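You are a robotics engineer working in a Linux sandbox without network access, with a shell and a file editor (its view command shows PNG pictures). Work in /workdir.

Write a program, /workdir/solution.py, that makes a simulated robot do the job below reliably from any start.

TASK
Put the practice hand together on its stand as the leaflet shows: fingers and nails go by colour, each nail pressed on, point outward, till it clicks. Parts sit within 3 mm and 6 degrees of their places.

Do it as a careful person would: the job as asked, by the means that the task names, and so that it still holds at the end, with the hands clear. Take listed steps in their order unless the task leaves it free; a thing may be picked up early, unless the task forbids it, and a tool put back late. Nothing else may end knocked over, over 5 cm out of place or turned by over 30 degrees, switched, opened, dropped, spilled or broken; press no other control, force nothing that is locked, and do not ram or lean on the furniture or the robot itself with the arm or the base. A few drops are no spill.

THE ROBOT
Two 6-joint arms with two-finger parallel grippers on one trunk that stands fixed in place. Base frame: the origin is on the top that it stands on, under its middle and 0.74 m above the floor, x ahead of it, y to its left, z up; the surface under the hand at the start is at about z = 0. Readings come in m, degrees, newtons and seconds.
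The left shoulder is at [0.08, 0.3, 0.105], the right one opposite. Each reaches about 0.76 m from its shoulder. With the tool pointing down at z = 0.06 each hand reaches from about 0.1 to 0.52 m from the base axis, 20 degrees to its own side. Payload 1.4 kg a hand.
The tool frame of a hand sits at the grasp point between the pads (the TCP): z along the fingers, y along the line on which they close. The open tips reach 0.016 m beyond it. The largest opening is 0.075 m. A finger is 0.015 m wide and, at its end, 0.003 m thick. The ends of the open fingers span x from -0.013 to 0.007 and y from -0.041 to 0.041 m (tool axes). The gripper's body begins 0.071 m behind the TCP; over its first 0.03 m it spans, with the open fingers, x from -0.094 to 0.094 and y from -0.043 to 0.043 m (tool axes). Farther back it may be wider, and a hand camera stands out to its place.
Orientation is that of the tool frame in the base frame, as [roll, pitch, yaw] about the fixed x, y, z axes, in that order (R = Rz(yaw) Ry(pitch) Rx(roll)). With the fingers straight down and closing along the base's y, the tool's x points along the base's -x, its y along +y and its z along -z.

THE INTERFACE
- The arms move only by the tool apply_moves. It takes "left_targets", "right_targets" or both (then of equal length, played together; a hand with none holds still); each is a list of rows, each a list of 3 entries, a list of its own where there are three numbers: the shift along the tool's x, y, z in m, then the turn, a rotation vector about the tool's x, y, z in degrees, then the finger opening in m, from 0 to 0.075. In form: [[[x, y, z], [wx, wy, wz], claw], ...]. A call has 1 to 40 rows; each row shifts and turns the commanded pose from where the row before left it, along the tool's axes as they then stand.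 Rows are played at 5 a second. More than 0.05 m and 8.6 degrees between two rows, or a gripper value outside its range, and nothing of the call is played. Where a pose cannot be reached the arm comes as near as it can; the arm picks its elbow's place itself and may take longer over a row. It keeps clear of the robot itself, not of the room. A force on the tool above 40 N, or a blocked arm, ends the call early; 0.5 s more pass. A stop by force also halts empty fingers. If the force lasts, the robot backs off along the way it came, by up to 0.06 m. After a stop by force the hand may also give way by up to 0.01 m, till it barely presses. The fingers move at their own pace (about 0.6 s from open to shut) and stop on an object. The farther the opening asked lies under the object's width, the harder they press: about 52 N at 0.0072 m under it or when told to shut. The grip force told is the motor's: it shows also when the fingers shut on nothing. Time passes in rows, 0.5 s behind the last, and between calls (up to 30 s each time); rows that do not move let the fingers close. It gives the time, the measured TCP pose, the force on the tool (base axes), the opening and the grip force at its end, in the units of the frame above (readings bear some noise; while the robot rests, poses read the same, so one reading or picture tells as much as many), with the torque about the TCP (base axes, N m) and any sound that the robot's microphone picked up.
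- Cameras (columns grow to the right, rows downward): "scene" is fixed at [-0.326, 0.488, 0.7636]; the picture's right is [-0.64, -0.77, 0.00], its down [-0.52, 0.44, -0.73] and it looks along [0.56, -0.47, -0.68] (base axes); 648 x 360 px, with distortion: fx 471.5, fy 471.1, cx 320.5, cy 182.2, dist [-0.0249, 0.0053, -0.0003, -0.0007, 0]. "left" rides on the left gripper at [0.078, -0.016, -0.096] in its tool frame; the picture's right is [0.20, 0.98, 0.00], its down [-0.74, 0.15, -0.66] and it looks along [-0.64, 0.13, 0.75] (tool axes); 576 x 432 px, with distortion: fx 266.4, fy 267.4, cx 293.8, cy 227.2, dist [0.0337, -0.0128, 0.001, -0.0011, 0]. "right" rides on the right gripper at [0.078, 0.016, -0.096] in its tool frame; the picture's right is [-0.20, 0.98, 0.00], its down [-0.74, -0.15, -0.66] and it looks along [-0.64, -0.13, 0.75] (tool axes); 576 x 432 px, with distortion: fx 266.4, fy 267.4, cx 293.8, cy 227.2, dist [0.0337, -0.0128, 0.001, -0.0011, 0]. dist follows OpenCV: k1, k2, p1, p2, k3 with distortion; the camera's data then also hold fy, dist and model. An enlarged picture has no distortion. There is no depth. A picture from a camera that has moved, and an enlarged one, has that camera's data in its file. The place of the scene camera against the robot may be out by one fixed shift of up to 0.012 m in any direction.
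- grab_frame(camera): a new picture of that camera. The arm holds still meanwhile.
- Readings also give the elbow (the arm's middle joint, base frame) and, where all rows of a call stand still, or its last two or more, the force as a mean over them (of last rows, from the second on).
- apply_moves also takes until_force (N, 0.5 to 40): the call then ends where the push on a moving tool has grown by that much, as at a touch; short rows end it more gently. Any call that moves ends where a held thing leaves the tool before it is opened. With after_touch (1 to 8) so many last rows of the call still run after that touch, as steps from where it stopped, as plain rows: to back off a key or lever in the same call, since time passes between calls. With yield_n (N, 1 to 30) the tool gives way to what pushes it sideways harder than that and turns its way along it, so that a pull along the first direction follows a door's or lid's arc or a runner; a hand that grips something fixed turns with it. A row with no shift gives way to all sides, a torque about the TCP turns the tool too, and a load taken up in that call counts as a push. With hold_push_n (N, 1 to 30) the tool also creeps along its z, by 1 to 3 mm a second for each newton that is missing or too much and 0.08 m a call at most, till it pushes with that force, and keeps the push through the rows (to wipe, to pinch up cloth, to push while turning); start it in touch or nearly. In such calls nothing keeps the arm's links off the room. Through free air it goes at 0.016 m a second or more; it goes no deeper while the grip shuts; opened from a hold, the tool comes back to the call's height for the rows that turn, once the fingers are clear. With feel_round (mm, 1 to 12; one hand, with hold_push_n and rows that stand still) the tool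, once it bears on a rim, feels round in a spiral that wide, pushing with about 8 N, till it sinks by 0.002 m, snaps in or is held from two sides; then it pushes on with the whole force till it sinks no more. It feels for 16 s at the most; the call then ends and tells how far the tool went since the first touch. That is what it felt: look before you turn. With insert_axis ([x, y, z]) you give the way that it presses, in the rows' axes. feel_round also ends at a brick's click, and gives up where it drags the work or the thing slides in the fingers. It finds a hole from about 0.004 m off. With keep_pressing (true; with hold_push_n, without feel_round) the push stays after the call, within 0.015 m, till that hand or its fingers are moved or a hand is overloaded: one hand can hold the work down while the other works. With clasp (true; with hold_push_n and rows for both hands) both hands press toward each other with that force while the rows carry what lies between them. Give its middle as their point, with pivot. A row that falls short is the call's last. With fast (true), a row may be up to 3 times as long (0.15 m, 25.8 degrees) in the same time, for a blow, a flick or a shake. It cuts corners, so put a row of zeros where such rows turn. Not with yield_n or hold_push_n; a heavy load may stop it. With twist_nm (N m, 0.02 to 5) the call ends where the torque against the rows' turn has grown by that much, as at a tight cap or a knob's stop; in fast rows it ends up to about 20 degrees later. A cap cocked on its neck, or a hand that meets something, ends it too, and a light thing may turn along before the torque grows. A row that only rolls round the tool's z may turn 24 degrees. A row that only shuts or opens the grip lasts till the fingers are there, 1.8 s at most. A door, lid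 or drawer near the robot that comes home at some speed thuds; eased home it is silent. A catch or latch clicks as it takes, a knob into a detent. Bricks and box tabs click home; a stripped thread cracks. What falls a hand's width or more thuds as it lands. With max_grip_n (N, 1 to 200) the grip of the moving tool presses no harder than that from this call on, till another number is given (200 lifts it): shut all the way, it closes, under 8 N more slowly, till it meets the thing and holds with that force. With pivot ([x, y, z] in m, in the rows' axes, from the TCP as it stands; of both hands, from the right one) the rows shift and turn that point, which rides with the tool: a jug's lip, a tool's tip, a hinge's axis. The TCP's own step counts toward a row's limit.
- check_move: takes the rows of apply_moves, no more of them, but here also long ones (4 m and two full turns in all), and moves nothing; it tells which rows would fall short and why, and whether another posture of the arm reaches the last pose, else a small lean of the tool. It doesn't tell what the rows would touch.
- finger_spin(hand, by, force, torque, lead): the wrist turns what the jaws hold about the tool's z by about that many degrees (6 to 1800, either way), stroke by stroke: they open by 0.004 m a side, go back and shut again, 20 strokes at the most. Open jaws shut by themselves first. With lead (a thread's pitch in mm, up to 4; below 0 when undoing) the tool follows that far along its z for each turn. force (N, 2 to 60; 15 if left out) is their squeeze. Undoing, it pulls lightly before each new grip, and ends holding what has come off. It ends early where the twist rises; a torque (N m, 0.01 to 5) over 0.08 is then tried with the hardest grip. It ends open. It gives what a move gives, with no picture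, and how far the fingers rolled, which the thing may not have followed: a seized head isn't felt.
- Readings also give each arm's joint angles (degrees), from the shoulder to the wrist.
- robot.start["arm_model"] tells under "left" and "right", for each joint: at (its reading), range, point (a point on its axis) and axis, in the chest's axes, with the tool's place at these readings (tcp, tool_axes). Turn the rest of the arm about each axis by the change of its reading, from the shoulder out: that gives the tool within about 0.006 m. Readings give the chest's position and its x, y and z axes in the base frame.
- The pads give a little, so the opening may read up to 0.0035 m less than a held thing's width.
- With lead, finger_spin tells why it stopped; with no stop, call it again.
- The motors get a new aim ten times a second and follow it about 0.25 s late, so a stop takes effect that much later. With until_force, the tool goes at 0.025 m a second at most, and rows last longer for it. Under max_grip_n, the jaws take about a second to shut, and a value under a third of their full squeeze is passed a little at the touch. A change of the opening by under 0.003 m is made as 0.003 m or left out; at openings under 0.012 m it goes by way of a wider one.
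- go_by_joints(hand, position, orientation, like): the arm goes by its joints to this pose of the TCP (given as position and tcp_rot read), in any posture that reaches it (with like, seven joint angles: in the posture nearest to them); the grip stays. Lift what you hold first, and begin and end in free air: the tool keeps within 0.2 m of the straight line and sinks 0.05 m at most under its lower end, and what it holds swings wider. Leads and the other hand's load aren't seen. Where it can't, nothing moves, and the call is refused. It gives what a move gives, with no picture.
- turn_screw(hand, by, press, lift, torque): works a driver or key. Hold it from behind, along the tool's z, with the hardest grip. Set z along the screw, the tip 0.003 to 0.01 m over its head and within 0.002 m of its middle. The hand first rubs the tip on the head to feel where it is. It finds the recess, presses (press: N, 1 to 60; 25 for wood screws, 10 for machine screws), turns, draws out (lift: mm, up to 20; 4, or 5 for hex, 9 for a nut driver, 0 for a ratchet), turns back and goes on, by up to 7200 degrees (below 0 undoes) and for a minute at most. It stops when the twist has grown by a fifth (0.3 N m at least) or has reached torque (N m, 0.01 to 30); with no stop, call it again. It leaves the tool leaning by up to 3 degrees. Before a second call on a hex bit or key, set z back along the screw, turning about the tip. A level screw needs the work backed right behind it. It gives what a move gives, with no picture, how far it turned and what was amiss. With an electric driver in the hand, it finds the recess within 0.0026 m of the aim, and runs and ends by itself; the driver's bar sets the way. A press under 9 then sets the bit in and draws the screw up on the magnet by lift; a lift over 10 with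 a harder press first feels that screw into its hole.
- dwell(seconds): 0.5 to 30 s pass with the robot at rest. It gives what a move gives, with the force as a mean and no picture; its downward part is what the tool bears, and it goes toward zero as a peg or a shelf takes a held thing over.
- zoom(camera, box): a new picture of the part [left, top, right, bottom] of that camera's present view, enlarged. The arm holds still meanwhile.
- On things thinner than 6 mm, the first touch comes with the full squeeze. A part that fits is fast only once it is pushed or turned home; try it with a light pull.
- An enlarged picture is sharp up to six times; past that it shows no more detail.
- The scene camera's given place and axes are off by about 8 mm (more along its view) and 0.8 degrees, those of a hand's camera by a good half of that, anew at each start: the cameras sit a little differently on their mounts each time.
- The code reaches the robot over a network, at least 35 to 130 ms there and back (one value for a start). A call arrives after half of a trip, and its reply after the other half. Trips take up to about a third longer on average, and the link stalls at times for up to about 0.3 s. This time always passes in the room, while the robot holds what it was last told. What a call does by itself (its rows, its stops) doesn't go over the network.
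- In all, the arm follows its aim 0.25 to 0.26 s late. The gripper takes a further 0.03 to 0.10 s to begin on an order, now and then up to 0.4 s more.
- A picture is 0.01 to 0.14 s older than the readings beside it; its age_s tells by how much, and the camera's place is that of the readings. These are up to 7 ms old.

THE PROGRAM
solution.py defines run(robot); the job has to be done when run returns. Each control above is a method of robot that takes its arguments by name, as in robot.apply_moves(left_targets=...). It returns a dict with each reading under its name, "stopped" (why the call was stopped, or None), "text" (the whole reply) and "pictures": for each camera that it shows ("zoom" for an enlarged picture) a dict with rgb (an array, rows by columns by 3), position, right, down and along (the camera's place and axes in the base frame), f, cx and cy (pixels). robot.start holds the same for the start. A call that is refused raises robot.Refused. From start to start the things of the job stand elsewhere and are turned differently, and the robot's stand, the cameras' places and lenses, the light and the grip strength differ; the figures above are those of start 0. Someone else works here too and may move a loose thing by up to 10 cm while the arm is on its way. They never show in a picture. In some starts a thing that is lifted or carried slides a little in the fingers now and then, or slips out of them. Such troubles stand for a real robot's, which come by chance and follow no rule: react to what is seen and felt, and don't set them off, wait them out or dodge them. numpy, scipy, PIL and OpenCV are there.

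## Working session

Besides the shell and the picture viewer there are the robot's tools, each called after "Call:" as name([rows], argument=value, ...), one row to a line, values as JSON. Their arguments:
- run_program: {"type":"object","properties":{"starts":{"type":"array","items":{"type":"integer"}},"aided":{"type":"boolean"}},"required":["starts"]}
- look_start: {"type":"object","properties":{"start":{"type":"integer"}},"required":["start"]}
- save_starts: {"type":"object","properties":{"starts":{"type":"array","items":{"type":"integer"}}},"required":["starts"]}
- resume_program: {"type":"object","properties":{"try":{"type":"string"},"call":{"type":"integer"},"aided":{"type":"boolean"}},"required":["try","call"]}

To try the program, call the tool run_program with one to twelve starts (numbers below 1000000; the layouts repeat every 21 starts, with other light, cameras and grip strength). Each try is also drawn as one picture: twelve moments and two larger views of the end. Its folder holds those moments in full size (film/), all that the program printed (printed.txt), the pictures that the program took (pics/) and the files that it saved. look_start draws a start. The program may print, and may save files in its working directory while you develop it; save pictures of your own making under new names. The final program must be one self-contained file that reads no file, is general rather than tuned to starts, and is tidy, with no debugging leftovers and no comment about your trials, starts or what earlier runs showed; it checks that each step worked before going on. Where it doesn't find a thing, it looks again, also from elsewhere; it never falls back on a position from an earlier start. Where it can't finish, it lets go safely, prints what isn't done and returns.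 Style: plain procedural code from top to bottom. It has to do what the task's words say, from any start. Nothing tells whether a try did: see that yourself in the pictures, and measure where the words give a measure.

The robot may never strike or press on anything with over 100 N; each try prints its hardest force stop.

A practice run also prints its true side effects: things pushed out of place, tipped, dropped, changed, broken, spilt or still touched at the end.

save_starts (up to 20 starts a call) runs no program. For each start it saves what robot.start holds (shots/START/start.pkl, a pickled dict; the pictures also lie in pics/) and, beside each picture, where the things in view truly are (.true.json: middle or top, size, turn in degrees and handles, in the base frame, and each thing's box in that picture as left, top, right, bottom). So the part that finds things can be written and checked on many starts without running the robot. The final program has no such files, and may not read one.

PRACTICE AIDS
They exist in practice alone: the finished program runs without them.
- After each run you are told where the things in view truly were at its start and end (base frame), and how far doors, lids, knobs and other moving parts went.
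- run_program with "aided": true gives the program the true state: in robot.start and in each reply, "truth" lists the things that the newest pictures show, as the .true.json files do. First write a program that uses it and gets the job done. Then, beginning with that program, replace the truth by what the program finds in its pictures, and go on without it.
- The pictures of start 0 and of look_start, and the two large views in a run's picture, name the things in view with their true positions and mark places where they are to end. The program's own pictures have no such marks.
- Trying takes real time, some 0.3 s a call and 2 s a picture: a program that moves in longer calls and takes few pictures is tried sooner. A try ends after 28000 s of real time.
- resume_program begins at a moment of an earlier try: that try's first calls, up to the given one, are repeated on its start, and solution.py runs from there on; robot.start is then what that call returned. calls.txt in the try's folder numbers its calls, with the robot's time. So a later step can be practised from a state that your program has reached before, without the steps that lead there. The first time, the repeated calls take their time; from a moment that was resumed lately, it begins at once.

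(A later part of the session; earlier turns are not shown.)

```bash
cd /workdir && cat src/10_geometry.py src/20_shapes.py src/30_arm.py
```

```text
"""Put the practice hand together on its stand: palm, then fingers, then nails.

Poses are 4x4 matrices in metres. One Kalman filter holds the arms' joint errors, the
cameras' mounts and the poses of all things; every picture of a known shape refines it.
"""
from types import SimpleNamespace as Record

import cv2
import numpy as np
from scipy.interpolate import PchipInterpolator
from scipy.linalg import block_diag
from scipy.ndimage import grey_dilation
from scipy.spatial import ConvexHull
from scipy.spatial.transform import Rotation

MM = 0.001
DEG = np.pi / 180
X, Y, Z = 0, 1, 2
UP = np.array([0.0, 0.0, 1.0])


class Setback(Exception):
    """A step did not go as planned. The job looks again and goes on from what it finds."""


# ---------------------------------------------------------------- geometry

def shift(x=0.0, y=0.0, z=0.0):
    x, y, z = np.broadcast_arrays(x, y, z)
    pose = np.tile(np.eye(4), x.shape + (1, 1))
    pose[..., :3, 3] = np.stack([x, y, z], -1)
    return pose


def spin(axis, angle):
    angle = np.asarray(angle, float)
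    pose = np.tile(np.eye(4), angle.shape + (1, 1))
    a, b = (axis + 1) % 3, (axis + 2) % 3
    pose[..., a, a] = pose[..., b, b] = np.cos(angle)
    pose[..., b, a] = np.sin(angle)
    pose[..., a, b] = -pose[..., b, a]
    return pose


def frame(axes, origin):
    pose = np.eye(4)
    pose[:3, :3], pose[:3, 3] = axes, origin
    return pose


def inverse(pose):
    return np.linalg.inv(pose)


def carry(pose, points):
    """Points (n x 3) seen from the frame that the pose, or each of many poses, is given in."""
    return np.asarray(points, float) @ np.swapaxes(pose[..., :3, :3], -1, -2) + pose[..., None, :3, 3]


def nudged(pose, step):
    """The pose shifted and turned about its own origin by a six-vector in the outer axes."""
    step = np.asarray(step, float)
    turn = Rotation.from_rotvec(step[..., 3:].reshape(-1, 3)).as_matrix().reshape(step.shape[:-1] + (3, 3))
    result = pose + np.zeros(step.shape[:-1] + (4, 4))
    result[..., :3, :3] = turn @ pose[..., :3, :3]
    result[..., :3, 3] += step[..., :3]
    return result


def step_between(start, end):
    """The six-vector that nudges start into end."""
    turn = end[..., :3, :3] @ np.swapaxes(start[..., :3, :3], -1, -2)
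    turn = Rotation.from_matrix(turn.reshape(-1, 3, 3)).as_rotvec().reshape(turn.shape[:-2] + (3,))
    return np.concatenate([end[..., :3, 3] - start[..., :3, 3], turn], -1)


def raised(pose, height):
    return shift(z=height) @ pose


def heading(pose):
    """How far the pose's y axis is turned from the base's y axis, seen from above."""
    return np.arctan2(-pose[..., 0, 1], pose[..., 1, 1])


def length(vectors):
    return np.linalg.norm(vectors, axis=-1)


def dot(first, second):
    return (first * second).sum(-1, keepdims=True)


def unit(vectors):
    return vectors / np.maximum(length(vectors), 1e-12)[..., None]


def combinations(*ranges):
    return [values.ravel() for values in np.meshgrid(*ranges, indexing="ij")]


def ring(x, y, z, radius, count=20):
    angles = np.arange(count) * 2 * np.pi / count
    return np.c_[x + radius * np.cos(angles), y + radius * np.sin(angles), np.full(count, z)]


def box(xs, ys, zs):
    return np.stack(combinations(xs, ys, zs), -1).astype(float)


def prism(corners, bottom, top):
    return np.array([(x, y, z) for x, y in np.asarray(corners)[:, :2] for z in (bottom, top)], float)


def solid(corners):
    """The faces of the convex hull of corners in mm, as rows of outward normal and offset in m."""
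    return np.unique(ConvexHull(np.asarray(corners) * MM).equations.round(6), axis=0)


def gap_to(faces, points):
    """About how far points lie outside a solid; below zero inside it."""
    return (points @ faces[:, :3].T + faces[:, 3]).max(-1)


def gap_to_solids(solids, points):
    return np.min([gap_to(faces, points) for faces in solids], 0)


def hides(faces, eye, points, margin):
    """Whether a solid, grown by margin, lies between the eye and each point."""
    start = faces[:, :3] @ eye + faces[:, 3] - margin
    slope = (points - eye) @ faces[:, :3].T
    reach = -start / np.where(np.abs(slope) < 1e-12, 1e-12, slope)
    enters = np.where(slope < 0, reach, 0).max(-1)
    leaves = np.where(slope >= 0, reach, np.inf).min(-1)
    return (enters < leaves) & (enters < 1)


# ---------------------------------------------------------------- shapes
# Sizes in this section are in mm. A shape has solids, for sight lines and clearance; marks, which
# are convex outlines that show in a picture as a step of a known tone; and probes, which are groups
# of points at which a sort of surface has to show (1) or must not show (-1).

COLOURS = ("red", "yellow", "green", "blue", "purple")
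TONES = {"red": (2, -1, -1), "yellow": (1, 1, -2), "green": (-3, 2, 1), "blue": (-1, 0, 1),
         "purple": (1, -2, 1), "skin": (3, -1, -2), "dark": (-1, -1, -1), "bright": (1, 1, 1)}

PLATE_TOP = 12
PIN_TOP = 29
HOLDER_TOP = 5
POST_TOP = 20
PIN_MIDDLE = (8.5, -40.0)
HOLES = (-19.1, 19.1)
PALM_TOP = 21.1
WRIST_WIDTH = 47.9
DOTS = {"red": (-33.14, -1.46, 20.35), "yellow": (-26.42, 42.51, 20.1), "green": (-8.06, 47.89, 21.9),
        "blue": (10.03, 45.22, 21.9), "purple": (26.14, 35.76, 20.65)}
SOCKETS = {"red": (-45.2, 4.97, 62.2), "yellow": (-31.77, 55.55, 22.2), "green": (-9.13, 61.6, 4.5),
           "blue": (13.03, 58.64, -12.8), "purple": (33.43, 47.48, -32.0)}
PALM_PINCHES = ((0, -62, 0, 45), (-21.4, 62.5, 13, 14), (2.3, 64, -4, 14), (24.7, 56.5, -22, 14),
                (-40.5, 53, 12, 5), (40.3, 45, -18, 4), (-50, -0.5, 52, 5), (-43.5, 14.5, 62, 6))
SOCKET_RADIUS = 6.9
SOCKET_MOUTH = 9.6
SLOT_PLACES = {"red": 46.0, "yellow": 66.1, "green": 75.3, "blue": 68.25, "purple": 52.0}
FINGER_WIDTHS = {"red": 17.8, "yellow": 17.3, "green": 17.3, "blue": 17.15, "purple": 16.4}
BED_TOP = 9.15
NAIL_TOP = 6.3
TAB_MIDDLE = -3.5
TAB_DEPTH = 5.8
TAB_WIDTH = 3
# The leaflet's panels: the middle of each, and its half sides.
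PANELS = np.array([[(-134.3, 191.3), (41.6, -8.4), (13.1, 38.8)], [(-0.4, 188.1), (39, -7.7), (12.4, 36.4)],
                   [(133.7, 191), (42.3, -8.3), (12.8, 39.1)], [(-134.4, 58.8), (41.9, -8.3), (12.9, 38.9)],
                   [(-0.3, 71.1), (47.8, -9.2), (15.2, 45.3)], [(134, 64.5), (44.4, 0), (0, 52.3)]])


def mark(corners, sort, count, noise=0.1, keep=None):
    return Record(corners=np.asarray(corners, float) * MM, sort=sort, tone=unit(np.array(TONES[sort], float)),
                  count=count, noise=noise * MM, keep=keep)


def border(half_x, half_y, z, shares=(-0.85, -0.3, 0.3, 0.85)):
    """Points along the sides of a level rectangle."""
    shares = np.array(shares)
    return np.vstack([box(half_x * shares, (-half_y, half_y), (z,)), box((-half_x, half_x), half_y * shares, (z,))])


def shape(solids, marks, probes=()):
    parts = [np.asarray(part, float) * MM for part in solids]
    corners = np.vstack(parts)
    size = length(np.ptp(corners, axis=0))
    filled = np.vstack([start + share * (part - start) for part in parts for start in part[::max(len(part) // 6, 1)]
                        for share in (0.25, 0.5, 0.75, 1)])
    filled = filled[np.argsort(filled[:, Z], kind="stable")]
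    spaced = np.unique(np.round(filled / (size / 9)), axis=0, return_index=True)[1]
    probes = [Record(sort=sort, sign=sign, points=np.asarray(points, float) * MM) for sort, sign, points in probes]
    return Record(solids=[solid(part) for part in solids], parts=parts, marks=marks, probes=probes,
                  corners=corners[ConvexHull(corners).vertices], points=filled[spaced])


def middle_of(body):
    return (body.shape.corners.min(0) + body.shape.corners.max(0)) / 2


def radius_of(body):
    return length(body.shape.corners - middle_of(body)).max()


def stand_shape():
    rim = np.vstack([ring(x, y, 0, 20) for x in (-87.5, 87.5) for y in (-106.5, 106.5)])
    plate = prism(rim, 0, PLATE_TOP - 0.5)
    x, y = PIN_MIDDLE
    pins = [box((x - 3.5, x + 3.5), (y + at - 3.5, y + at + 3.5), (PLATE_TOP, PIN_TOP - 2)) for at in HOLES]
    heads = [np.vstack([ring(x, y + at, PIN_TOP, 2.6), ring(x, y + at, PIN_TOP - 1.5, 4)]) for at in HOLES]
    return shape([plate] + pins, [mark(plate, "dark", 200, 0.6)] + [mark(head, "bright", 16, 0.3) for head in heads],
                 [("dark", 1, np.vstack([border(99, 118, PLATE_TOP), border(80, 100, PLATE_TOP)])),
                  ("dark", -1, np.vstack([border(118, 137, 6), border(135, 155, 6)]))])


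def holder_shape():
    plate = box((-110, 110), (-22, 22), (0, HOLDER_TOP))
    places = [(x, TAB_MIDDLE, 0) for x in range(-88, 89, 44)]
    posts = [box((-4.5, 4.5), (-7.5, 7.5), (HOLDER_TOP, POST_TOP)) + place for place in places]
    slots = [mark(box((-1.95, 1.95), (-4.75, 4.75), (POST_TOP,)) + place, "dark", 10, 0.5) for place in places]
    return shape([plate] + posts, [mark(plate, "bright", 80, 0.6)] + slots,
                 [("bright", 1, border(104, 16, HOLDER_TOP)), ("table", 1, np.vstack([border(117, 29, 2), border(126, 38, 2)]))])


def leaflet_shape():
    """A card that leans back on a foot, with its print toward -y."""
    card = [(x, y, z) for x in (-210, 210) for y, z in ((-96.5, 0), (96.5, 0), (54.5, 261.5), (58, 265))]

    def printed(panels, points):
        flat = (np.c_[np.ones(len(points)), points[:, :2]] @ PANELS[list(panels)]).reshape(-1, 2)
        return carry(shift(0, -96.5) @ spin(X, 60 * DEG), np.pad(flat, ((0, 0), (0, 1))))

    return shape([card], [mark(printed([k], border(1, 1, 0)), "dark", 24, 1.5) for k in range(6)],
                 [("dark", 1, printed((0, 4, 5), border(0.85, 0.85, 0, (-0.9, 0.9)))),
                  ("bright", 1, printed(range(6), border(1.2, 1.15, 0, (-0.6, 0.6))))])


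def trunk_shape():
    """The robot's post, and the foot and plate of each arm."""
    post = [prism(ring(0, 0, 0, 24), 0, 900), prism(ring(0, 0, 0, 46), 0, 60)]
    feet = [prism(ring(60, y, 0, 45), 0, 110) for y in (-300, 300)]
    plates = [box((20, 100), (y - 102, y + 102), (0, 20)) for y in (-300, 300)]
    return shape(post + feet + plates, [])


def palm_shape(width=WRIST_WIDTH):
    """The palm is soft: it is as much narrower as its wrist is squeezed."""
    wrist = box((-22.3, 22.3), (-74.5, -30), (0, 18))
    back = prism([(23, -33), (34, -21), (42, 50), (32, 57), (18, 65), (9, 68), (-5, 69), (-15, 68), (-30, 64), (-41, 59),
                  (-44, 46), (-42, 22), (-23, -33)], 0, 18)
    heel = prism([(-23, -33), (-56, 0), (-56, 5), (-51, 15), (-42, 20), (0, 0)], 0, 18)
    squeeze = (min(width / WRIST_WIDTH, 1), 1, 1)
    dots = [mark(ring(*DOTS[colour], 4.06) * squeeze, colour, 16) for colour in COLOURS]
    holes = [mark(ring(0, y, PALM_TOP, 4.5) * squeeze, "dark", 16, 0.2) for y in HOLES]
    inside = np.vstack([box((-14, 14), (-66, -45, -20), (18,)), box((-22, -8, 10, 24), (2, 28), (20,))])
    outside = prism([(0, -88), (-36, -68), (36, -68), (-38, -45), (38, -45), (-58, -18), (50, -15), (54, 15), (56, 45),
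                     (-58, 38), (-45, 74), (0, 83), (38, 72)], 9, 9)
    return shape([part * squeeze for part in (wrist, back, heel)], dots + holes,
                 [("skin", 1, inside), ("skin", -1, outside), ("skin", -1, list(DOTS.values()))])


def finger_section(y, width, top, insets):
    levels = (0, 0.08, 0.25, 0.5, 0.7, 0.85, 0.95, 1)
    return [(side * (width / 2 - inset), y, level * top) for level, inset in zip(levels, insets) for side in (-1, 1)]


def finger_shape(colour, nail_pose=None):
    """The origin lies under the ball's middle, with y toward the tip. A nail that has clicked on is part of it."""
    slot = SLOT_PLACES[colour]
    levels = ((0, 5.2), (2, 5.75), (5, 6.1), (8, 6.25), (10, 6.35), (12, 6.2), (14, 5.4), (15.3, 3.6), (16, 0.5))
    ball = np.vstack([ring(0, 0, z, radius, 24) for z, radius in levels])
    neck = box((-4.1, 4.1), (4, 16), (0, 12))
    rounded, flat = (2.2, 1, 0.2, 0, 0.33, 1.3, 2.95, 4.85), (1.8, 1.15, 0.4, 0, 0, 0, 0.13, 2.05)
    body = finger_section(16, FINGER_WIDTHS[colour], 15.35, rounded) + finger_section(slot - 10.5, 16.9, 15.35, rounded)
    nose = ((-10.5, 16.05), (3, 16.1), (7, 15.05), (9.5, 12.5), (11.1, 5.65))
    tip = [corner for y, width in nose for corner in finger_section(slot + y, width, BED_TOP, flat)]
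    solids = [ball, neck, body, tip]
    marks = [mark(ball, colour, 32, 0.15, lambda at: at[:, Y] < 3.5 * MM),
             mark(body, "skin", 40, 0.25, lambda at: np.abs(at[:, Y] / MM - (slot + 5.5) / 2) < (slot - 30) / 2),
             mark(tip, "skin", 40, 0.15, lambda at: at[:, Y] > (slot - 9) * MM)]
    coloured, skin = [ring(0, 0, 8, 3, 5), (0, 9, 6)], [box((-4, 4), np.linspace(22, slot - 12, 3), (8,))]
    beside = [box((-17, 17), np.linspace(18, slot + 5, 4), (7,)), box((-4, 4), (-12, slot + 21), (6,))]
    if nail_pose is None:
        marks.append(mark(box((-1.95, 1.95), (slot - 4.75, slot + 4.75), (BED_TOP - 0.3,)), "dark", 28))
        skin.append(box((-5, 5), (slot + 5,), (6,)))
    else:
        solids.append(carry(nail_pose, nail_shell(9, 7) * MM) / MM)
        marks.append(mark(carry(nail_pose, nail_shell(19, 13) * MM) / MM, colour, 72, 0.2))
        coloured.append(box((-3, 3), (slot, slot + 8), (12,)))
    return shape(solids, marks, [(colour, 1, np.vstack(coloured)), ("skin", 1, np.vstack(skin)), ("skin", -1, np.vstack(beside))])


def nail_shell(steps, arcs):
    """Points on a nail's shell. The origin is the middle of its rim, with y toward the point."""
    stations = (0, 0.04, 0.12, 0.3, 0.55, 0.75, 0.9, 1)
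    half_widths = (2.32, 5.04, 6.94, 7.65, 7.67, 7.01, 5.47, 2.65)
    heights = (2.7, 4.91, 5.96, 6.37, 6.06, 5.73, 4.97, 2.97)
    along = (1 - np.cos(np.linspace(0, np.pi, steps)))[:, None] / 2
    around = np.linspace(-np.pi / 2, np.pi / 2, arcs)
    x = PchipInterpolator(stations, half_widths)(along) * np.sin(around)
    z = PchipInterpolator(stations, heights)(along) * np.abs(np.cos(around)) ** 0.65
    return np.stack(np.broadcast_arrays(x, 27.7 * (along - 0.5), z), -1).reshape(-1, 3)


def nail_shape(colour):
    tab = box((-TAB_WIDTH / 2, TAB_WIDTH / 2), (TAB_MIDDLE - 4.2, TAB_MIDDLE + 4.2), (-TAB_DEPTH, 2))
    return shape([nail_shell(9, 7), tab], [mark(nail_shell(19, 13), colour, 72, 0.12)],
                 [(colour, 1, np.vstack([ring(0, 0, 3, 1, 10) * (size, 2.1 * size, 1) for size in (2.5, 5)])),
                  (colour, -1, np.vstack([ring(0, 0, 3, 1, 12) * (size, size + 6.5, 1) for size in (11, 16)]))])


def seat_on_stand():
    return shift(PIN_MIDDLE[X] * MM, PIN_MIDDLE[Y] * MM, PLATE_TOP * MM)


def seat_on_palm(colour):
    x, y, angle = SOCKETS[colour]
    return shift(x * MM, y * MM) @ spin(Z, angle * DEG)


def seat_on_finger(colour):
    return shift(0, (SLOT_PLACES[colour] - TAB_MIDDLE) * MM, BED_TOP * MM)


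# A jaw's outline in the tool frame, as x, distance from its inner face, and z: down the outer
# edge on the camera's side, round the tip, and back up the slanted edge.
JAW_OUTLINE = np.array([(7.77, 15.38, -34), (7.48, 10.52, -22), (7.24, 7.13, -13.25), (6.93, 5.52, -3),
                        (7.07, 2.33, 13.96), (6, 0, 14.47), (-5.2, -0.19, 13.74), (-26.9, 0.54, -11),
                        (-48.35, 2.11, -35)])
JAW_SLICES = ((14.3, -5, 2.3), (-3, -20, 5.5), (-13, -29, 7.2), (-34, -48, 15.4), (-71, -80, 24))
JAW_FRONT = 7.2
TIP = np.array([0, 0, 15.5]) * MM
WIDE_OPEN = 0.075
HOUSING = box((-94, 6), (-43, 43), (-130, -71))
GRIPPER_POINTS = np.vstack([box(np.linspace(-94, 6, 7), np.linspace(-45, 45, 7), (-71,)),
                            box((-94, -69, -44, -19, 6), (-45, -22, 0, 22, 45), (-105,)),
                            box((30, 55), (-20, 0, 20), (-110,)), box((68, 91), (-34, -17, 0, 17, 34), (-82,)),
                            box((108,), (-34, -17, 0, 17, 34), (-101, -115))]) * MM


def jaw_solids(opening):
    """The gripper's housing, and each jaw as a stack of wedges."""
    return [solid(HOUSING)] + [solid([(x, side * (opening / 2 / MM + y), z) for z, back, thick in pair
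                                      for x in (back, JAW_FRONT) for y in (0, thick)])
                               for side in (-1, 1) for pair in zip(JAW_SLICES, JAW_SLICES[1:])]


def jaw_points(opening):
    """Points round both jaws, closest together at their ends."""
    depths, backs, thicknesses = np.array(JAW_SLICES[::-1], float).T
    levels = ((TIP[Z] / MM, 4), (11.5, 2), (7, 3), (2, 2), (-4, 3), (-12, 2), (-22, 3), (-34, 2), (-52, 3))
    jaw = np.array([(x, y, z) for z, count in levels for x in np.linspace(np.interp(z, depths, backs), JAW_FRONT, count)
                    for y in (0, np.interp(z, depths, thicknesses))]) * MM + np.multiply.outer(opening, [(0, 0.5, 0)])
    return np.concatenate([jaw, jaw * (1, -1, 1)], -2)


# ---------------------------------------------------------------- arm model

UPPER_ARM = 0.264
FOREARM = (0.245, 0.06)
WRIST = 0.074
SHOULDER_OUT = 0.02
SHOULDER_HEIGHT = 0.105
FLANGE = spin(Y, np.pi / 2) @ shift(0.044, 0, 0.1663)
JOINT_LOW = np.array([-140, -22, 29, -84, -82, -114]) * DEG
JOINT_HIGH = np.array([140, 105, 142, 84, 82, 114]) * DEG
JOINT_RESERVE = 3 * DEG
LOOKOUT = np.array([0, -10, 70, 80, 0, 0]) * DEG
PERCH = np.array([0, -10, 48, 80, 0, 0]) * DEG
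DOWN = spin(Y, np.pi)
LINK_RADIUS = 0.05
STIFFNESS = np.array([80, 80, 80, 10, 10, 10])
MASSES = (1.47, 0.98, 0.47, 0.40, 0.5)
# By joint: its give per N m of load, the play that the load takes up, the play that it trails by,
# how far its aim usually leads it, the band round that in which friction holds it, and the spread
# of its fixed and of its passing error.
GIVE = np.array([0, 0.05, 0, 0.37, 0.38, 0]) * DEG
LOADED_PLAY = np.array([0, 0, 0, 0.1, 0.12, 0]) * DEG
TRAILING_PLAY = np.array([0.17, 0.03, 0.02, 0.02, 0.05, 0.03]) * DEG
USUAL_LEAD = np.array([0, -0.1, -0.3, 0.2, 0, 0]) * DEG
FRICTION_BAND = np.array([0.2, 0.55, 0.35, 0.3, 0.37, 0.29]) * DEG
BIAS_SPREAD = np.array([0.7, 0.8, 0.9, 2.5, 1.8, 2.5]) * DEG
SLACK_SPREAD = np.array([0.06, 0.04, 0.05, 0.1, 0.1, 0.2]) * DEG
USUAL_FOOTING = np.array([0, 0, -1.2 * MM, 0, -0.74 * DEG, 0])
FOOTING_SPREAD = np.array([15 * MM, 2.5 * MM, 3 * MM, 0.4 * DEG, 0.4 * DEG, 0])


def links(base, q):
    """The frames of shoulder, elbow, wrist, neck and tool at joint angles q (... x 6)."""
    q = np.moveaxis(np.asarray(q), -1, 0)
    shoulder = base @ spin(Z, q[0]) @ shift(SHOULDER_OUT) @ spin(Y, q[1])
    elbow = shoulder @ shift(z=UPPER_ARM) @ spin(Y, q[2] - np.pi / 2)
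    wrist = elbow @ shift(FOREARM[0], 0, FOREARM[1]) @ spin(Y, q[3])
    neck = wrist @ shift(WRIST) @ spin(Z, -q[4])
    return shoulder, elbow, wrist, neck, neck @ spin(X, q[5]) @ FLANGE


def joints_for(base, tool):
    """Joint angles that put the tool at a pose, or at each of many; NaN where it is too far."""
    neck = inverse(base) @ tool @ inverse(FLANGE)
    out = neck[..., :3, 3]
    swing = np.arctan2(out[..., Y], out[..., X])
    axes = spin(Z, -swing) @ neck
    pitch = np.arctan2(-axes[..., 2, 0], axes[..., 0, 0])
    pitch = np.where(pitch < -np.pi / 2, pitch + 2 * np.pi, pitch)
    radius = length(out[..., :2]) - SHOULDER_OUT - WRIST * np.cos(pitch)
    height = out[..., Z] + WRIST * np.sin(pitch)
    forearm = np.hypot(*FOREARM)
    cosine = (radius ** 2 + height ** 2 - UPPER_ARM ** 2 - forearm ** 2) / (2 * UPPER_ARM * forearm)
    bend = np.where(np.abs(cosine) < 1, np.arccos(np.clip(cosine, -1, 1)), np.nan)
    lean = np.arctan2(radius, height) - np.arctan2(forearm * np.sin(bend), UPPER_ARM + forearm * np.cos(bend))
    elbow = bend + np.arctan2(FOREARM[1], FOREARM[0])
    return np.stack([swing, lean, elbow, pitch + np.pi / 2 - lean - elbow,
                     np.arcsin(np.clip(-axes[..., 1, 0], -1, 1)),
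                     np.arctan2(-axes[..., 1, 2], axes[..., 1, 1])], -1)


def joint_room(q):
    """How far the tightest joint is from its limit; below zero beyond it."""
    return np.nan_to_num(np.minimum(q - JOINT_LOW, JOINT_HIGH - q).min(-1), nan=-1.0)


def droop(base, q):
    """How far each joint gives under the arm's own weight."""
    shoulder, elbow, wrist, neck, tool = links(base, q)
    places = [pose[..., :3, 3] for pose in (shoulder, elbow, wrist, neck)]
    middles = [(places[0] + places[1]) / 2, (places[1] + places[2]) / 2, 0.2 * places[2] + 0.8 * places[3],
               places[3] + 0.01 * tool[..., :3, Z], places[3] + 0.08 * tool[..., :3, Z]]
    axes = [shoulder[..., :3, Y]] * 3 + [-neck[..., :3, Z]]
    torques = np.zeros(np.shape(q))
    for joint, (place, axis) in enumerate(zip(places, axes)):
        lever = sum(mass * (middle - place) for mass, middle in zip(MASSES[joint:], middles[joint:]))
        torques[..., joint + 1] = (np.cross(lever, (0, 0, -9.81)) * axis).sum(-1)
    return GIVE * torques + LOADED_PLAY * np.tanh(torques / 0.05)


def joint_errors(arm, q, errors):
    """True minus read joint angles. An arm's errors are six biases, six slacks and a nudge of its base."""
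    return errors[..., :6] + errors[..., 6:12] + droop(arm.base, q) + TRAILING_PLAY * arm.play


def true_links(arm, q, errors=None):
    """Where an arm's links truly are when its joints read q."""
    errors = arm.errors if errors is None else errors
    return links(nudged(arm.base, errors[..., 12:]), q + joint_errors(arm, q, errors))


def tool_pose(arm, errors=None):
    return true_links(arm, arm.q, errors)[-1]


def readings_for(arm, tool):
    """What the joints have to read for the tool truly to be at a pose."""
    q = joints_for(nudged(arm.base, arm.errors[12:]), tool)
    return q - joint_errors(arm, q, arm.errors)
```

```bash
cd /workdir && cat src/40_filter.py src/50_seeing.py
```

```text
# ---------------------------------------------------------------- what is known, and how well

def claim_slots(job, spreads):
    """Make room in the filter for more unknowns."""
    first = len(job.covariance)
    job.covariance = np.pad(job.covariance, (0, len(spreads)))
    slots = np.arange(first, first + len(spreads))
    job.covariance[slots, slots] = np.square(spreads)
    return slots


def new_body(job, name, kind, form=None, colour=None):
    """Something with a pose: in the base frame, or in the tool frame while a hand has it."""
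    body = Record(name=name, kind=kind, shape=form, colour=colour, pose=None, hand=None, seen=False, likeness=0.0,
                  seated=False, clicked=False, parent=None, seat=None, slots=claim_slots(job, np.zeros(6)))
    job.bodies.append(body)
    return body


def spread(x, y, z, about_x, about_y, about_z):
    """Standard deviations of a pose, given in mm and degrees."""
    return np.array([x * MM, y * MM, z * MM, about_x * DEG, about_y * DEG, about_z * DEG])


def certainty(*deviations):
    """The information matrix for standard deviations of a pose in mm and degrees."""
    return np.diag(spread(*deviations) ** -2)


def assume(job, body, pose, spreads, hand=None):
    """Forget what was known of a body's pose and begin anew from a guess."""
    body.pose, body.hand = pose, hand
    job.covariance[body.slots, :] = job.covariance[:, body.slots] = 0
    job.covariance[body.slots, body.slots] = np.square(spreads)


def loosen(job, body, spreads, about=None):
    """Allow that a body has shifted, and turned about its origin or about a point in its outer frame."""
    changes = np.diag(spreads)
    if about is not None:
        changes[:, :3] += np.cross(changes[:, 3:], body.pose[:3, 3] - about)
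    job.covariance[np.ix_(body.slots, body.slots)] += changes.T @ changes


def place_of(body, changes=None):
    """A body's pose in the base frame, if need be for each row of changes to the unknowns."""
    pose = body.pose if changes is None else nudged(body.pose, changes[..., body.slots])
    if body.hand is None:
        return pose
    errors = None if changes is None else body.hand.errors + changes[..., body.hand.slots]
    return tool_pose(body.hand, errors) @ pose


def slopes_of(job, pose_for):
    """A pose that depends on the unknowns, and its slopes by them (6 x unknowns)."""
    poses = pose_for(np.vstack([np.zeros(len(job.covariance)), 1e-6 * np.eye(len(job.covariance))]))
    return poses[0], step_between(poses[0], poses[1:]).T / 1e-6


def rebase(job, body, pose_for, spreads, hand=None):
    """Give a body a pose that follows from other unknowns, keeping the ties between them."""
    pose, slopes = slopes_of(job, pose_for)
    ties = slopes @ job.covariance
    job.covariance[body.slots, :] = ties
    job.covariance[:, body.slots] = ties.T
    job.covariance[np.ix_(body.slots, body.slots)] = ties @ slopes.T + np.diag(np.square(spreads))
    body.pose, body.hand = pose, hand


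def attach(job, body, arm, spreads):
    rebase(job, body, lambda changes: inverse(place_of(arm.jaws, changes)) @ place_of(body, changes), spreads, arm)
    arm.load = body


def detach(job, arm, spreads):
    body, arm.load = arm.load, None
    body.seen = False
    if body.kind == "palm":
        body.shape = palm_shape()
    rebase(job, body, lambda changes: place_of(body, changes), spreads)


def sighting(job, camera, body):
    """A body's expected pose before a camera, with its slopes and covariance."""
    pose, slopes = slopes_of(job, lambda changes: inverse(place_of(camera, changes)) @ place_of(body, changes))
    return pose, slopes, slopes @ job.covariance @ slopes.T + 1e-12 * np.eye(6)


def apply_changes(job, changes):
    for arm in job.arms:
        arm.errors = arm.errors + changes[arm.slots]
    for body in job.bodies:
        if body.pose is not None:
            body.pose = nudged(body.pose, changes[body.slots])


def learn(job, camera, body, seen, information):
    """Take in a body's pose before a camera, known with this information matrix."""
    total = np.zeros(len(job.covariance))
    for _ in range(3):
        expected, slopes, prior = sighting(job, camera, body)
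        gain = job.covariance @ slopes.T @ np.linalg.solve(np.eye(6) + information @ prior, information)
        changes = gain @ (step_between(expected, seen) + slopes @ total) - total
        apply_changes(job, changes)
        total += changes
    job.covariance -= gain @ slopes @ job.covariance
    job.covariance = (job.covariance + job.covariance.T) / 2


def note_joints(job, arm, path):
    """Follow an arm along read joint angles; what was learnt of its slack fades as it moves."""
    path = np.vstack([arm.q, path])
    for turns in np.diff(path, axis=0):
        arm.play = np.clip(arm.play - turns / (0.15 * DEG), -1, 1)
    moved = np.maximum(np.abs(path - arm.q).max(0) - 0.06 * DEG, 0)
    kept = np.exp(-moved / (4 * DEG) - moved.sum() / (60 * DEG))
    slots = arm.slots[6:12]
    arm.errors[6:12] *= kept
    job.covariance[slots, :] *= kept[:, None]
    job.covariance[:, slots] *= kept
    job.covariance[slots, slots] += (1 - kept ** 2) * SLACK_SPREAD ** 2
    job.covariance[arm.slots[:6], arm.slots[:6]] += (0.015 * DEG) ** 2 * moved.sum()
    arm.q = path[-1]


# ---------------------------------------------------------------- pictures

def picture_pose(picture):
    left, _, right = np.linalg.svd(np.array([picture["right"], picture["down"], picture["along"]]).T)
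    return frame(left @ right, picture["position"])


def take_view(job, camera, window=None):
    """An undistorted picture of a window of a camera's view, or of all of it."""
    window = [0, 0, *camera.size] if window is None else window
    reply = listen(job, job.robot.zoom(camera=camera.name, box=[int(round(edge)) for edge in window]))
    picture = reply["pictures"]["zoom"]
    if camera.hand:
        read = picture_pose(picture) @ inverse(camera.nominal)
        note_joints(job, camera.hand, joints_for(camera.hand.base, read))
    image = cv2.GaussianBlur(picture["rgb"].astype(np.float32) / 255, (0, 0), 0.7)
    return Record(camera=camera, image=image, focal=picture["f"], centre=np.array([picture["cx"], picture["cy"]]),
                  size=np.array(image.shape[1::-1]), pose=place_of(camera))


def project(lens, points):
    """Pixels of points that are given in the frame of a camera or view."""
    return points[..., :2] / np.maximum(points[..., 2:], 1e-3) * lens.focal + lens.centre


def pixels_of(view, points):
    return project(view, carry(inverse(view.pose), points))


def within(lens, pixels, border=2):
    return ((pixels > border) & (pixels < lens.size - 1 - border)).all(-1)


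def view_of(job, camera, points, margin):
    """A picture enlarged on points in the base frame, with a margin in m round them."""
    seen = carry(inverse(place_of(camera)), points)
    pixels = np.clip(project(camera, seen), 0, camera.size)
    low, high = pixels.min(0), pixels.max(0)
    border = margin * camera.focal / max(seen[:, Z].mean(), 0.05)
    half = camera.size / 2 * np.clip(((high - low + 2 * border) / camera.size).max(), 1 / 6, 1)
    middle = np.clip((low + high) / 2, half, camera.size - half)
    return take_view(job, camera, [*(middle - half), *(middle + half)])


def sample(image, pixels):
    """An image's values at any array of pixel places."""
    flat = pixels.reshape(-1, 2).astype(np.float32)
    padded = np.pad(flat, ((0, -len(flat) % 1024), (0, 0))).reshape(-1, 1024, 2)
    values = cv2.remap(image, padded, None, cv2.INTER_LINEAR, borderMode=cv2.BORDER_REPLICATE)
    return values.reshape((-1,) + image.shape[2:])[:len(flat)].reshape(pixels.shape[:-1] + image.shape[2:])


def wide_view(job, camera, tiles):
    """All of a camera's view, put together from so many enlarged pictures a side."""
    view = Record(camera=camera, focal=camera.focal * tiles, centre=(camera.centre + 0.5) * tiles - 0.5,
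                  size=camera.size.astype(int) * tiles)
    view.image = np.zeros((*view.size[::-1], 3), np.float32)
    for corner in np.stack(combinations(range(tiles), range(tiles)), -1):
        window = np.clip(np.r_[corner - 0.03, corner + 1.03] / tiles, 0, 1) * np.tile(camera.size, 2)
        tile = take_view(job, camera, window)
        scale = view.focal / tile.focal
        cv2.warpAffine(tile.image, np.c_[scale * np.eye(2), view.centre - scale * tile.centre], view.size.tolist(),
                       view.image, cv2.INTER_LINEAR, cv2.BORDER_TRANSPARENT)
    view.pose = place_of(camera)
    return view


def solids_of(body):
    return jaw_solids(body.hand.opening) if body.kind == "jaws" else body.shape.solids


def in_sight(job, eye, points, ignored=(), margin=0.4 * MM):
    """Whether no known thing lies between an eye and each point, all in the base frame."""
    clear = np.ones(len(points), bool)
    for body in job.bodies:
        if body.kind == "camera" or body.pose is None or any(body is other for other in ignored):
            continue
        back = inverse(place_of(body))
        local_eye, local = carry(back, [eye])[0], carry(back, points)
        short = local + unit(local_eye - local) * (1.2 * MM + 3 * margin)
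        for faces in solids_of(body):
            clear &= ~hides(faces, local_eye, short, margin)
    return clear


# ---------------------------------------------------------------- fitting shapes to pictures

def hull_outline(view, pose, part):
    """Evenly spaced points round a mark's outline, in the body's frame, and their outward normals."""
    pixels = project(view, carry(pose, part.corners))
    order = cv2.convexHull(pixels.astype(np.float32), returnPoints=False)[:, 0]
    following = np.roll(order, -1)
    sides = pixels[following] - pixels[order]
    ends = np.cumsum(length(sides))
    places = (np.arange(part.count) + 0.5) / part.count * ends[-1]
    side = np.searchsorted(ends, places)
    share = 1 - (ends[side] - places) / np.maximum(length(sides[side]), 1e-9)
    depths = carry(pose, part.corners)[:, Z]
    near, far = depths[order[side]], depths[following[side]]
    share = (share * near / (share * near + (1 - share) * far))[:, None]
    points = part.corners[order[side]] * (1 - share) + part.corners[following[side]] * share
    kept = part.keep(points) if part.keep else np.ones(len(points), bool)
    return points[kept], unit(sides[side][kept, ::-1] * (1, -1))


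def jaw_outline(view, pose, arm):
    counts = (5, 4, 4, 8, 2, 4, 7, 7)
    points, ahead = [], []
    for side in (-1, 1):
        corners = JAW_OUTLINE * MM * (1, side, 1) + (0, side * arm.opening / 2, 0)
        face_shows = arm.opening > 0.03 and arm.opening / 2 - side * arm.camera.nominal[Y, 3] > 0.012
        for start, end, count in zip(corners, corners[1:], counts if face_shows else counts[:5]):
            points += [start + (end - start) * (k + 0.5) / count for k in range(count)]
            ahead += [unit(end - start) * 0.1 * MM] * count
    points = np.array(points)
    along = unit(project(view, carry(pose, points + ahead)) - project(view, carry(pose, points)))
    return points, along[:, ::-1] * (1, -1)


def outline(job, view, body, pose):
    """The points of a body's marks that should show in a view, with normal, tone and noise of each."""
    if body.kind == "jaws":
        points, normals = jaw_outline(view, pose, body.hand)
        tones, noise = np.zeros((len(points), 3)), np.full(len(points), 0.15 * MM)
        shows = np.ones(len(points), bool)
    else:
        parts = [hull_outline(view, pose, part) for part in body.shape.marks]
        counts = [len(part[0]) for part in parts]
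        points, normals = (np.vstack(column) for column in zip(*parts))
        tones = np.repeat([part.tone for part in body.shape.marks], counts, 0)
        noise = np.repeat([part.noise for part in body.shape.marks], counts)
        eye = inverse(pose)[:3, 3]
        shows = in_sight(job, view.pose[:3, 3], carry(view.pose @ pose, points), [body])
        for faces in body.shape.solids:
            shows &= ~hides(faces, eye, points + unit(eye - points) * MM, -0.5 * MM)
    seen = carry(pose, points)
    shows &= within(view, project(view, seen), 4) & (seen[:, Z] > 0.03)
    return Record(points=points[shows], normals=normals[shows], tones=tones[shows], noise=noise[shows])


def find_edges(view, pixels, line, reach):
    """For each outline point, how far along its normal the best fitting edge lies, and its strength."""
    stride = max(0.5, reach.max() / 24)
    offsets = np.arange(-reach.max() - 2 * stride, reach.max() + 2.5 * stride, stride)
    across = pixels[:, None] + offsets[:, None] * line.normals[:, None]
    along = line.normals[:, None, ::-1] * (1, -1)
    profiles = sum(sample(view.image, across + side * along) for side in (-1.5, 0, 1.5)) / 3
    inner, outer, offsets = profiles[:, :-4], profiles[:, 4:], offsets[2:-2]
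    ratio = np.log((inner + 0.04) / (outer + 0.04))
    match = (unit(ratio) * line.tones[:, None]).sum(-1)
    match = np.where(line.tones.any(-1)[:, None], np.clip(3 * match - 0.2, 0, 1), 1)
    strength = length(np.sqrt(inner + 0.02) - np.sqrt(outer + 0.02)) * match
    favoured = strength * np.exp(-0.7 * (offsets / reach[:, None]) ** 2) * (np.abs(offsets) <= reach[:, None])
    best = np.clip(favoured.argmax(1), 1, len(offsets) - 2)
    before, peak, after = (strength[np.arange(len(best)), best + k] for k in (-1, 0, 1))
    fine = np.clip((before - after) / np.minimum(2 * (before - 2 * peak + after), -1e-6), -1, 1)
    return offsets[best] + stride * fine, peak


def pixel_slopes(view, pose, points):
    """Pixels of a body's points and their slopes by a nudge of its pose (points x 2 x 6)."""
    pixels = project(view, carry(nudged(pose, np.vstack([np.zeros(6), 1e-6 * np.eye(6)])), points))
    return pixels[0], np.moveaxis(pixels[1:] - pixels[0], 0, -1) / 1e-6


def best_offset(view, pixels, line, radius):
    """The shift in the picture, up to a radius, that lays an outline best on edges."""
    stride = max(1.0, radius / 14)
    shifts = np.stack(combinations(*[np.arange(-radius, radius + stride, stride)] * 2), -1)
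    image = np.log(cv2.GaussianBlur(view.image, (0, 0), stride) + 0.04)
    places, out = pixels + shifts[:, None], (1 + stride) * line.normals
    ratio = sample(image, places - out) - sample(image, places + out)
    steps = np.where(line.tones.any(-1), (ratio * line.tones).sum(-1), length(ratio))
    score = np.clip(steps, -0.1, 0.4).mean(1) * np.exp(-0.15 * (length(shifts) / radius) ** 2)
    return shifts[score.argmax()]


def fit_outline(job, view, body, expected, prior, start=None):
    """Fit a body's pose before the camera to the edges in a view, within what was expected."""
    pose, pull = expected if start is None else start, np.linalg.inv(prior)
    line = outline(job, view, body, pose)
    if len(line.points) < 12:
        return None
    if start is None:
        pixels, slopes = pixel_slopes(view, pose, line.points)
        middle = slopes.mean(0)
        scatter = middle @ prior @ middle.T
        offset = best_offset(view, pixels, line, np.clip(3.5 * np.sqrt(np.linalg.eigvalsh(scatter)[-1]), 4, 90))
        pose = nudged(pose, prior @ middle.T @ np.linalg.solve(scatter + np.eye(2), offset))
    for reach in (2.5, 1.6, 1.0, 0.7, 0.5, 0.5):
        line = outline(job, view, body, pose)
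        if len(line.points) < 12:
            return None
        scale = view.focal / carry(pose, line.points)[:, Z]
        noise = np.hypot(line.noise * scale, 0.4)
        pixels = project(view, carry(pose, line.points))
        offsets, strength = find_edges(view, pixels, line, np.maximum(reach * MM * scale, 3 * noise))
        targets = pixels + offsets[:, None] * line.normals
        trust = np.clip((strength - 0.015) / 0.05, 0, 1)
        for _ in range(3):
            pixels, slopes = pixel_slopes(view, pose, line.points)
            slopes = (slopes * line.normals[..., None]).sum(1)
            misses = ((targets - pixels) * line.normals).sum(1)
            weights = trust / (1 + (misses / (noise * 4 * reach)) ** 2) ** 2 / noise ** 2 / 4
            # A blurred edge may lie a little inside or outside the true one, all round alike.
            shared = weights @ slopes / (weights.sum() + (body.kind == "jaws") * 1e9 + 1 / 0.5 ** 2)
            information = (slopes - shared).T @ (weights[:, None] * slopes)
            urge = (slopes - shared).T @ (weights * misses)
            pose = nudged(pose, np.linalg.solve(information + pull, urge - pull @ step_between(expected, pose)))
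    away = step_between(expected, pose)
    information = information + 1e-4 * pull
    agree = (trust > 0.25) & (np.abs(misses) < 2.5 * noise)
    return Record(pose=pose, information=information, seen=nudged(pose, np.linalg.solve(information, pull @ away)),
                  surprise=np.sqrt(away @ pull @ away), match=agree.mean(), count=agree.sum(), middle=carry(pose, line.points).mean(0),
                  quality=np.mean(trust * np.exp(-0.5 * (misses / noise) ** 2)))


def tempered(fit):
    """A fit's information, with the errors that no number of edge points averages out."""
    sight = unit(fit.middle)
    errors = np.diag(spread(0.1, 0.1, 0.1, 0.25, 0.25, 0.25))
    errors[:, :3] += np.cross(errors[:, 3:], fit.pose[:3, 3] - fit.middle)
    errors = np.vstack([errors, np.r_[0.006 * length(fit.middle) * sight, 0, 0, 0]])
    return np.linalg.solve(np.eye(6) + fit.information @ errors.T @ errors, fit.information)


def observe(job, view, body, least_match=0.55):
    """Look for a body in a view where it is expected; if it is there, learn from it."""
    view.pose = place_of(view.camera)
    expected, _, prior = sighting(job, view.camera, body)
    fit = fit_outline(job, view, body, expected, prior)
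    if fit is None or fit.match < least_match or fit.surprise > 10 * fit.match:
        return False
    if fit.surprise > 4:
        loosen(job, body, (fit.surprise - 4) * (spread(1, 1, 1, 1, 1, 1) if body.hand else spread(1.5, 1.5, 0, 0, 0, 0.7)))
    learn(job, view.camera, body, fit.seen, tempered(fit))
    view.pose = place_of(view.camera)
    return True


def corners_of(body):
    return carry(place_of(body), body.shape.corners)


def doubt_of(job, camera, body):
    """How far off a body may be from where a camera expects it, in m."""
    return np.sqrt(np.trace(sighting(job, camera, body)[2][:2, :2]))


def marks_in_view(job, camera, body):
    view = Record(**{**vars(camera), "pose": place_of(camera)})
    return outline(job, view, body, inverse(view.pose) @ place_of(body))


def look_at(job, camera, body, **limits):
    """Take a picture of those marks of a body that should show, and learn from it if they do."""
    marks = marks_in_view(job, camera, body).points
    points = carry(place_of(body), marks) if len(marks) >= 12 else corners_of(body)
    return observe(job, view_of(job, camera, points, 5 * MM + 3 * doubt_of(job, camera, body)), body, **limits)


def calibrate_camera(job, arm):
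    """Find where a hand's camera sits, from how its own jaws look at three openings."""
    window = np.array([0.26, 0.28, 0.76, 0.78]) * np.tile(arm.camera.size, 2)
    for opening in (0.02, 0.045, WIDE_OPEN):
        set_opening(job, arm, opening)
        view = take_view(job, arm.camera, window)
        expected, _, prior = sighting(job, arm.camera, arm.jaws)
        line = outline(job, view, arm.jaws, expected)
        span = np.linspace(-1, 1, 25) * np.clip(3 * np.sqrt(np.trace(prior[:3, :3]) / 3), 1.5 * MM, 16 * MM)
        trials = shift(*combinations(span, span, span)) @ expected
        image = cv2.GaussianBlur(np.sqrt(view.image.mean(2)), (0, 0), 2.5)
        pixels = project(view, carry(trials, line.points))
        steps = np.abs(sample(image, pixels + 4 * line.normals) - sample(image, pixels - 4 * line.normals))
        fit = fit_outline(job, view, arm.jaws, expected, prior, trials[np.minimum(steps, 0.15).sum(1).argmax()])
        if fit and fit.match > 0.6 and fit.surprise < 6:
            learn(job, arm.camera, arm.jaws, fit.seen, fit.information)
```

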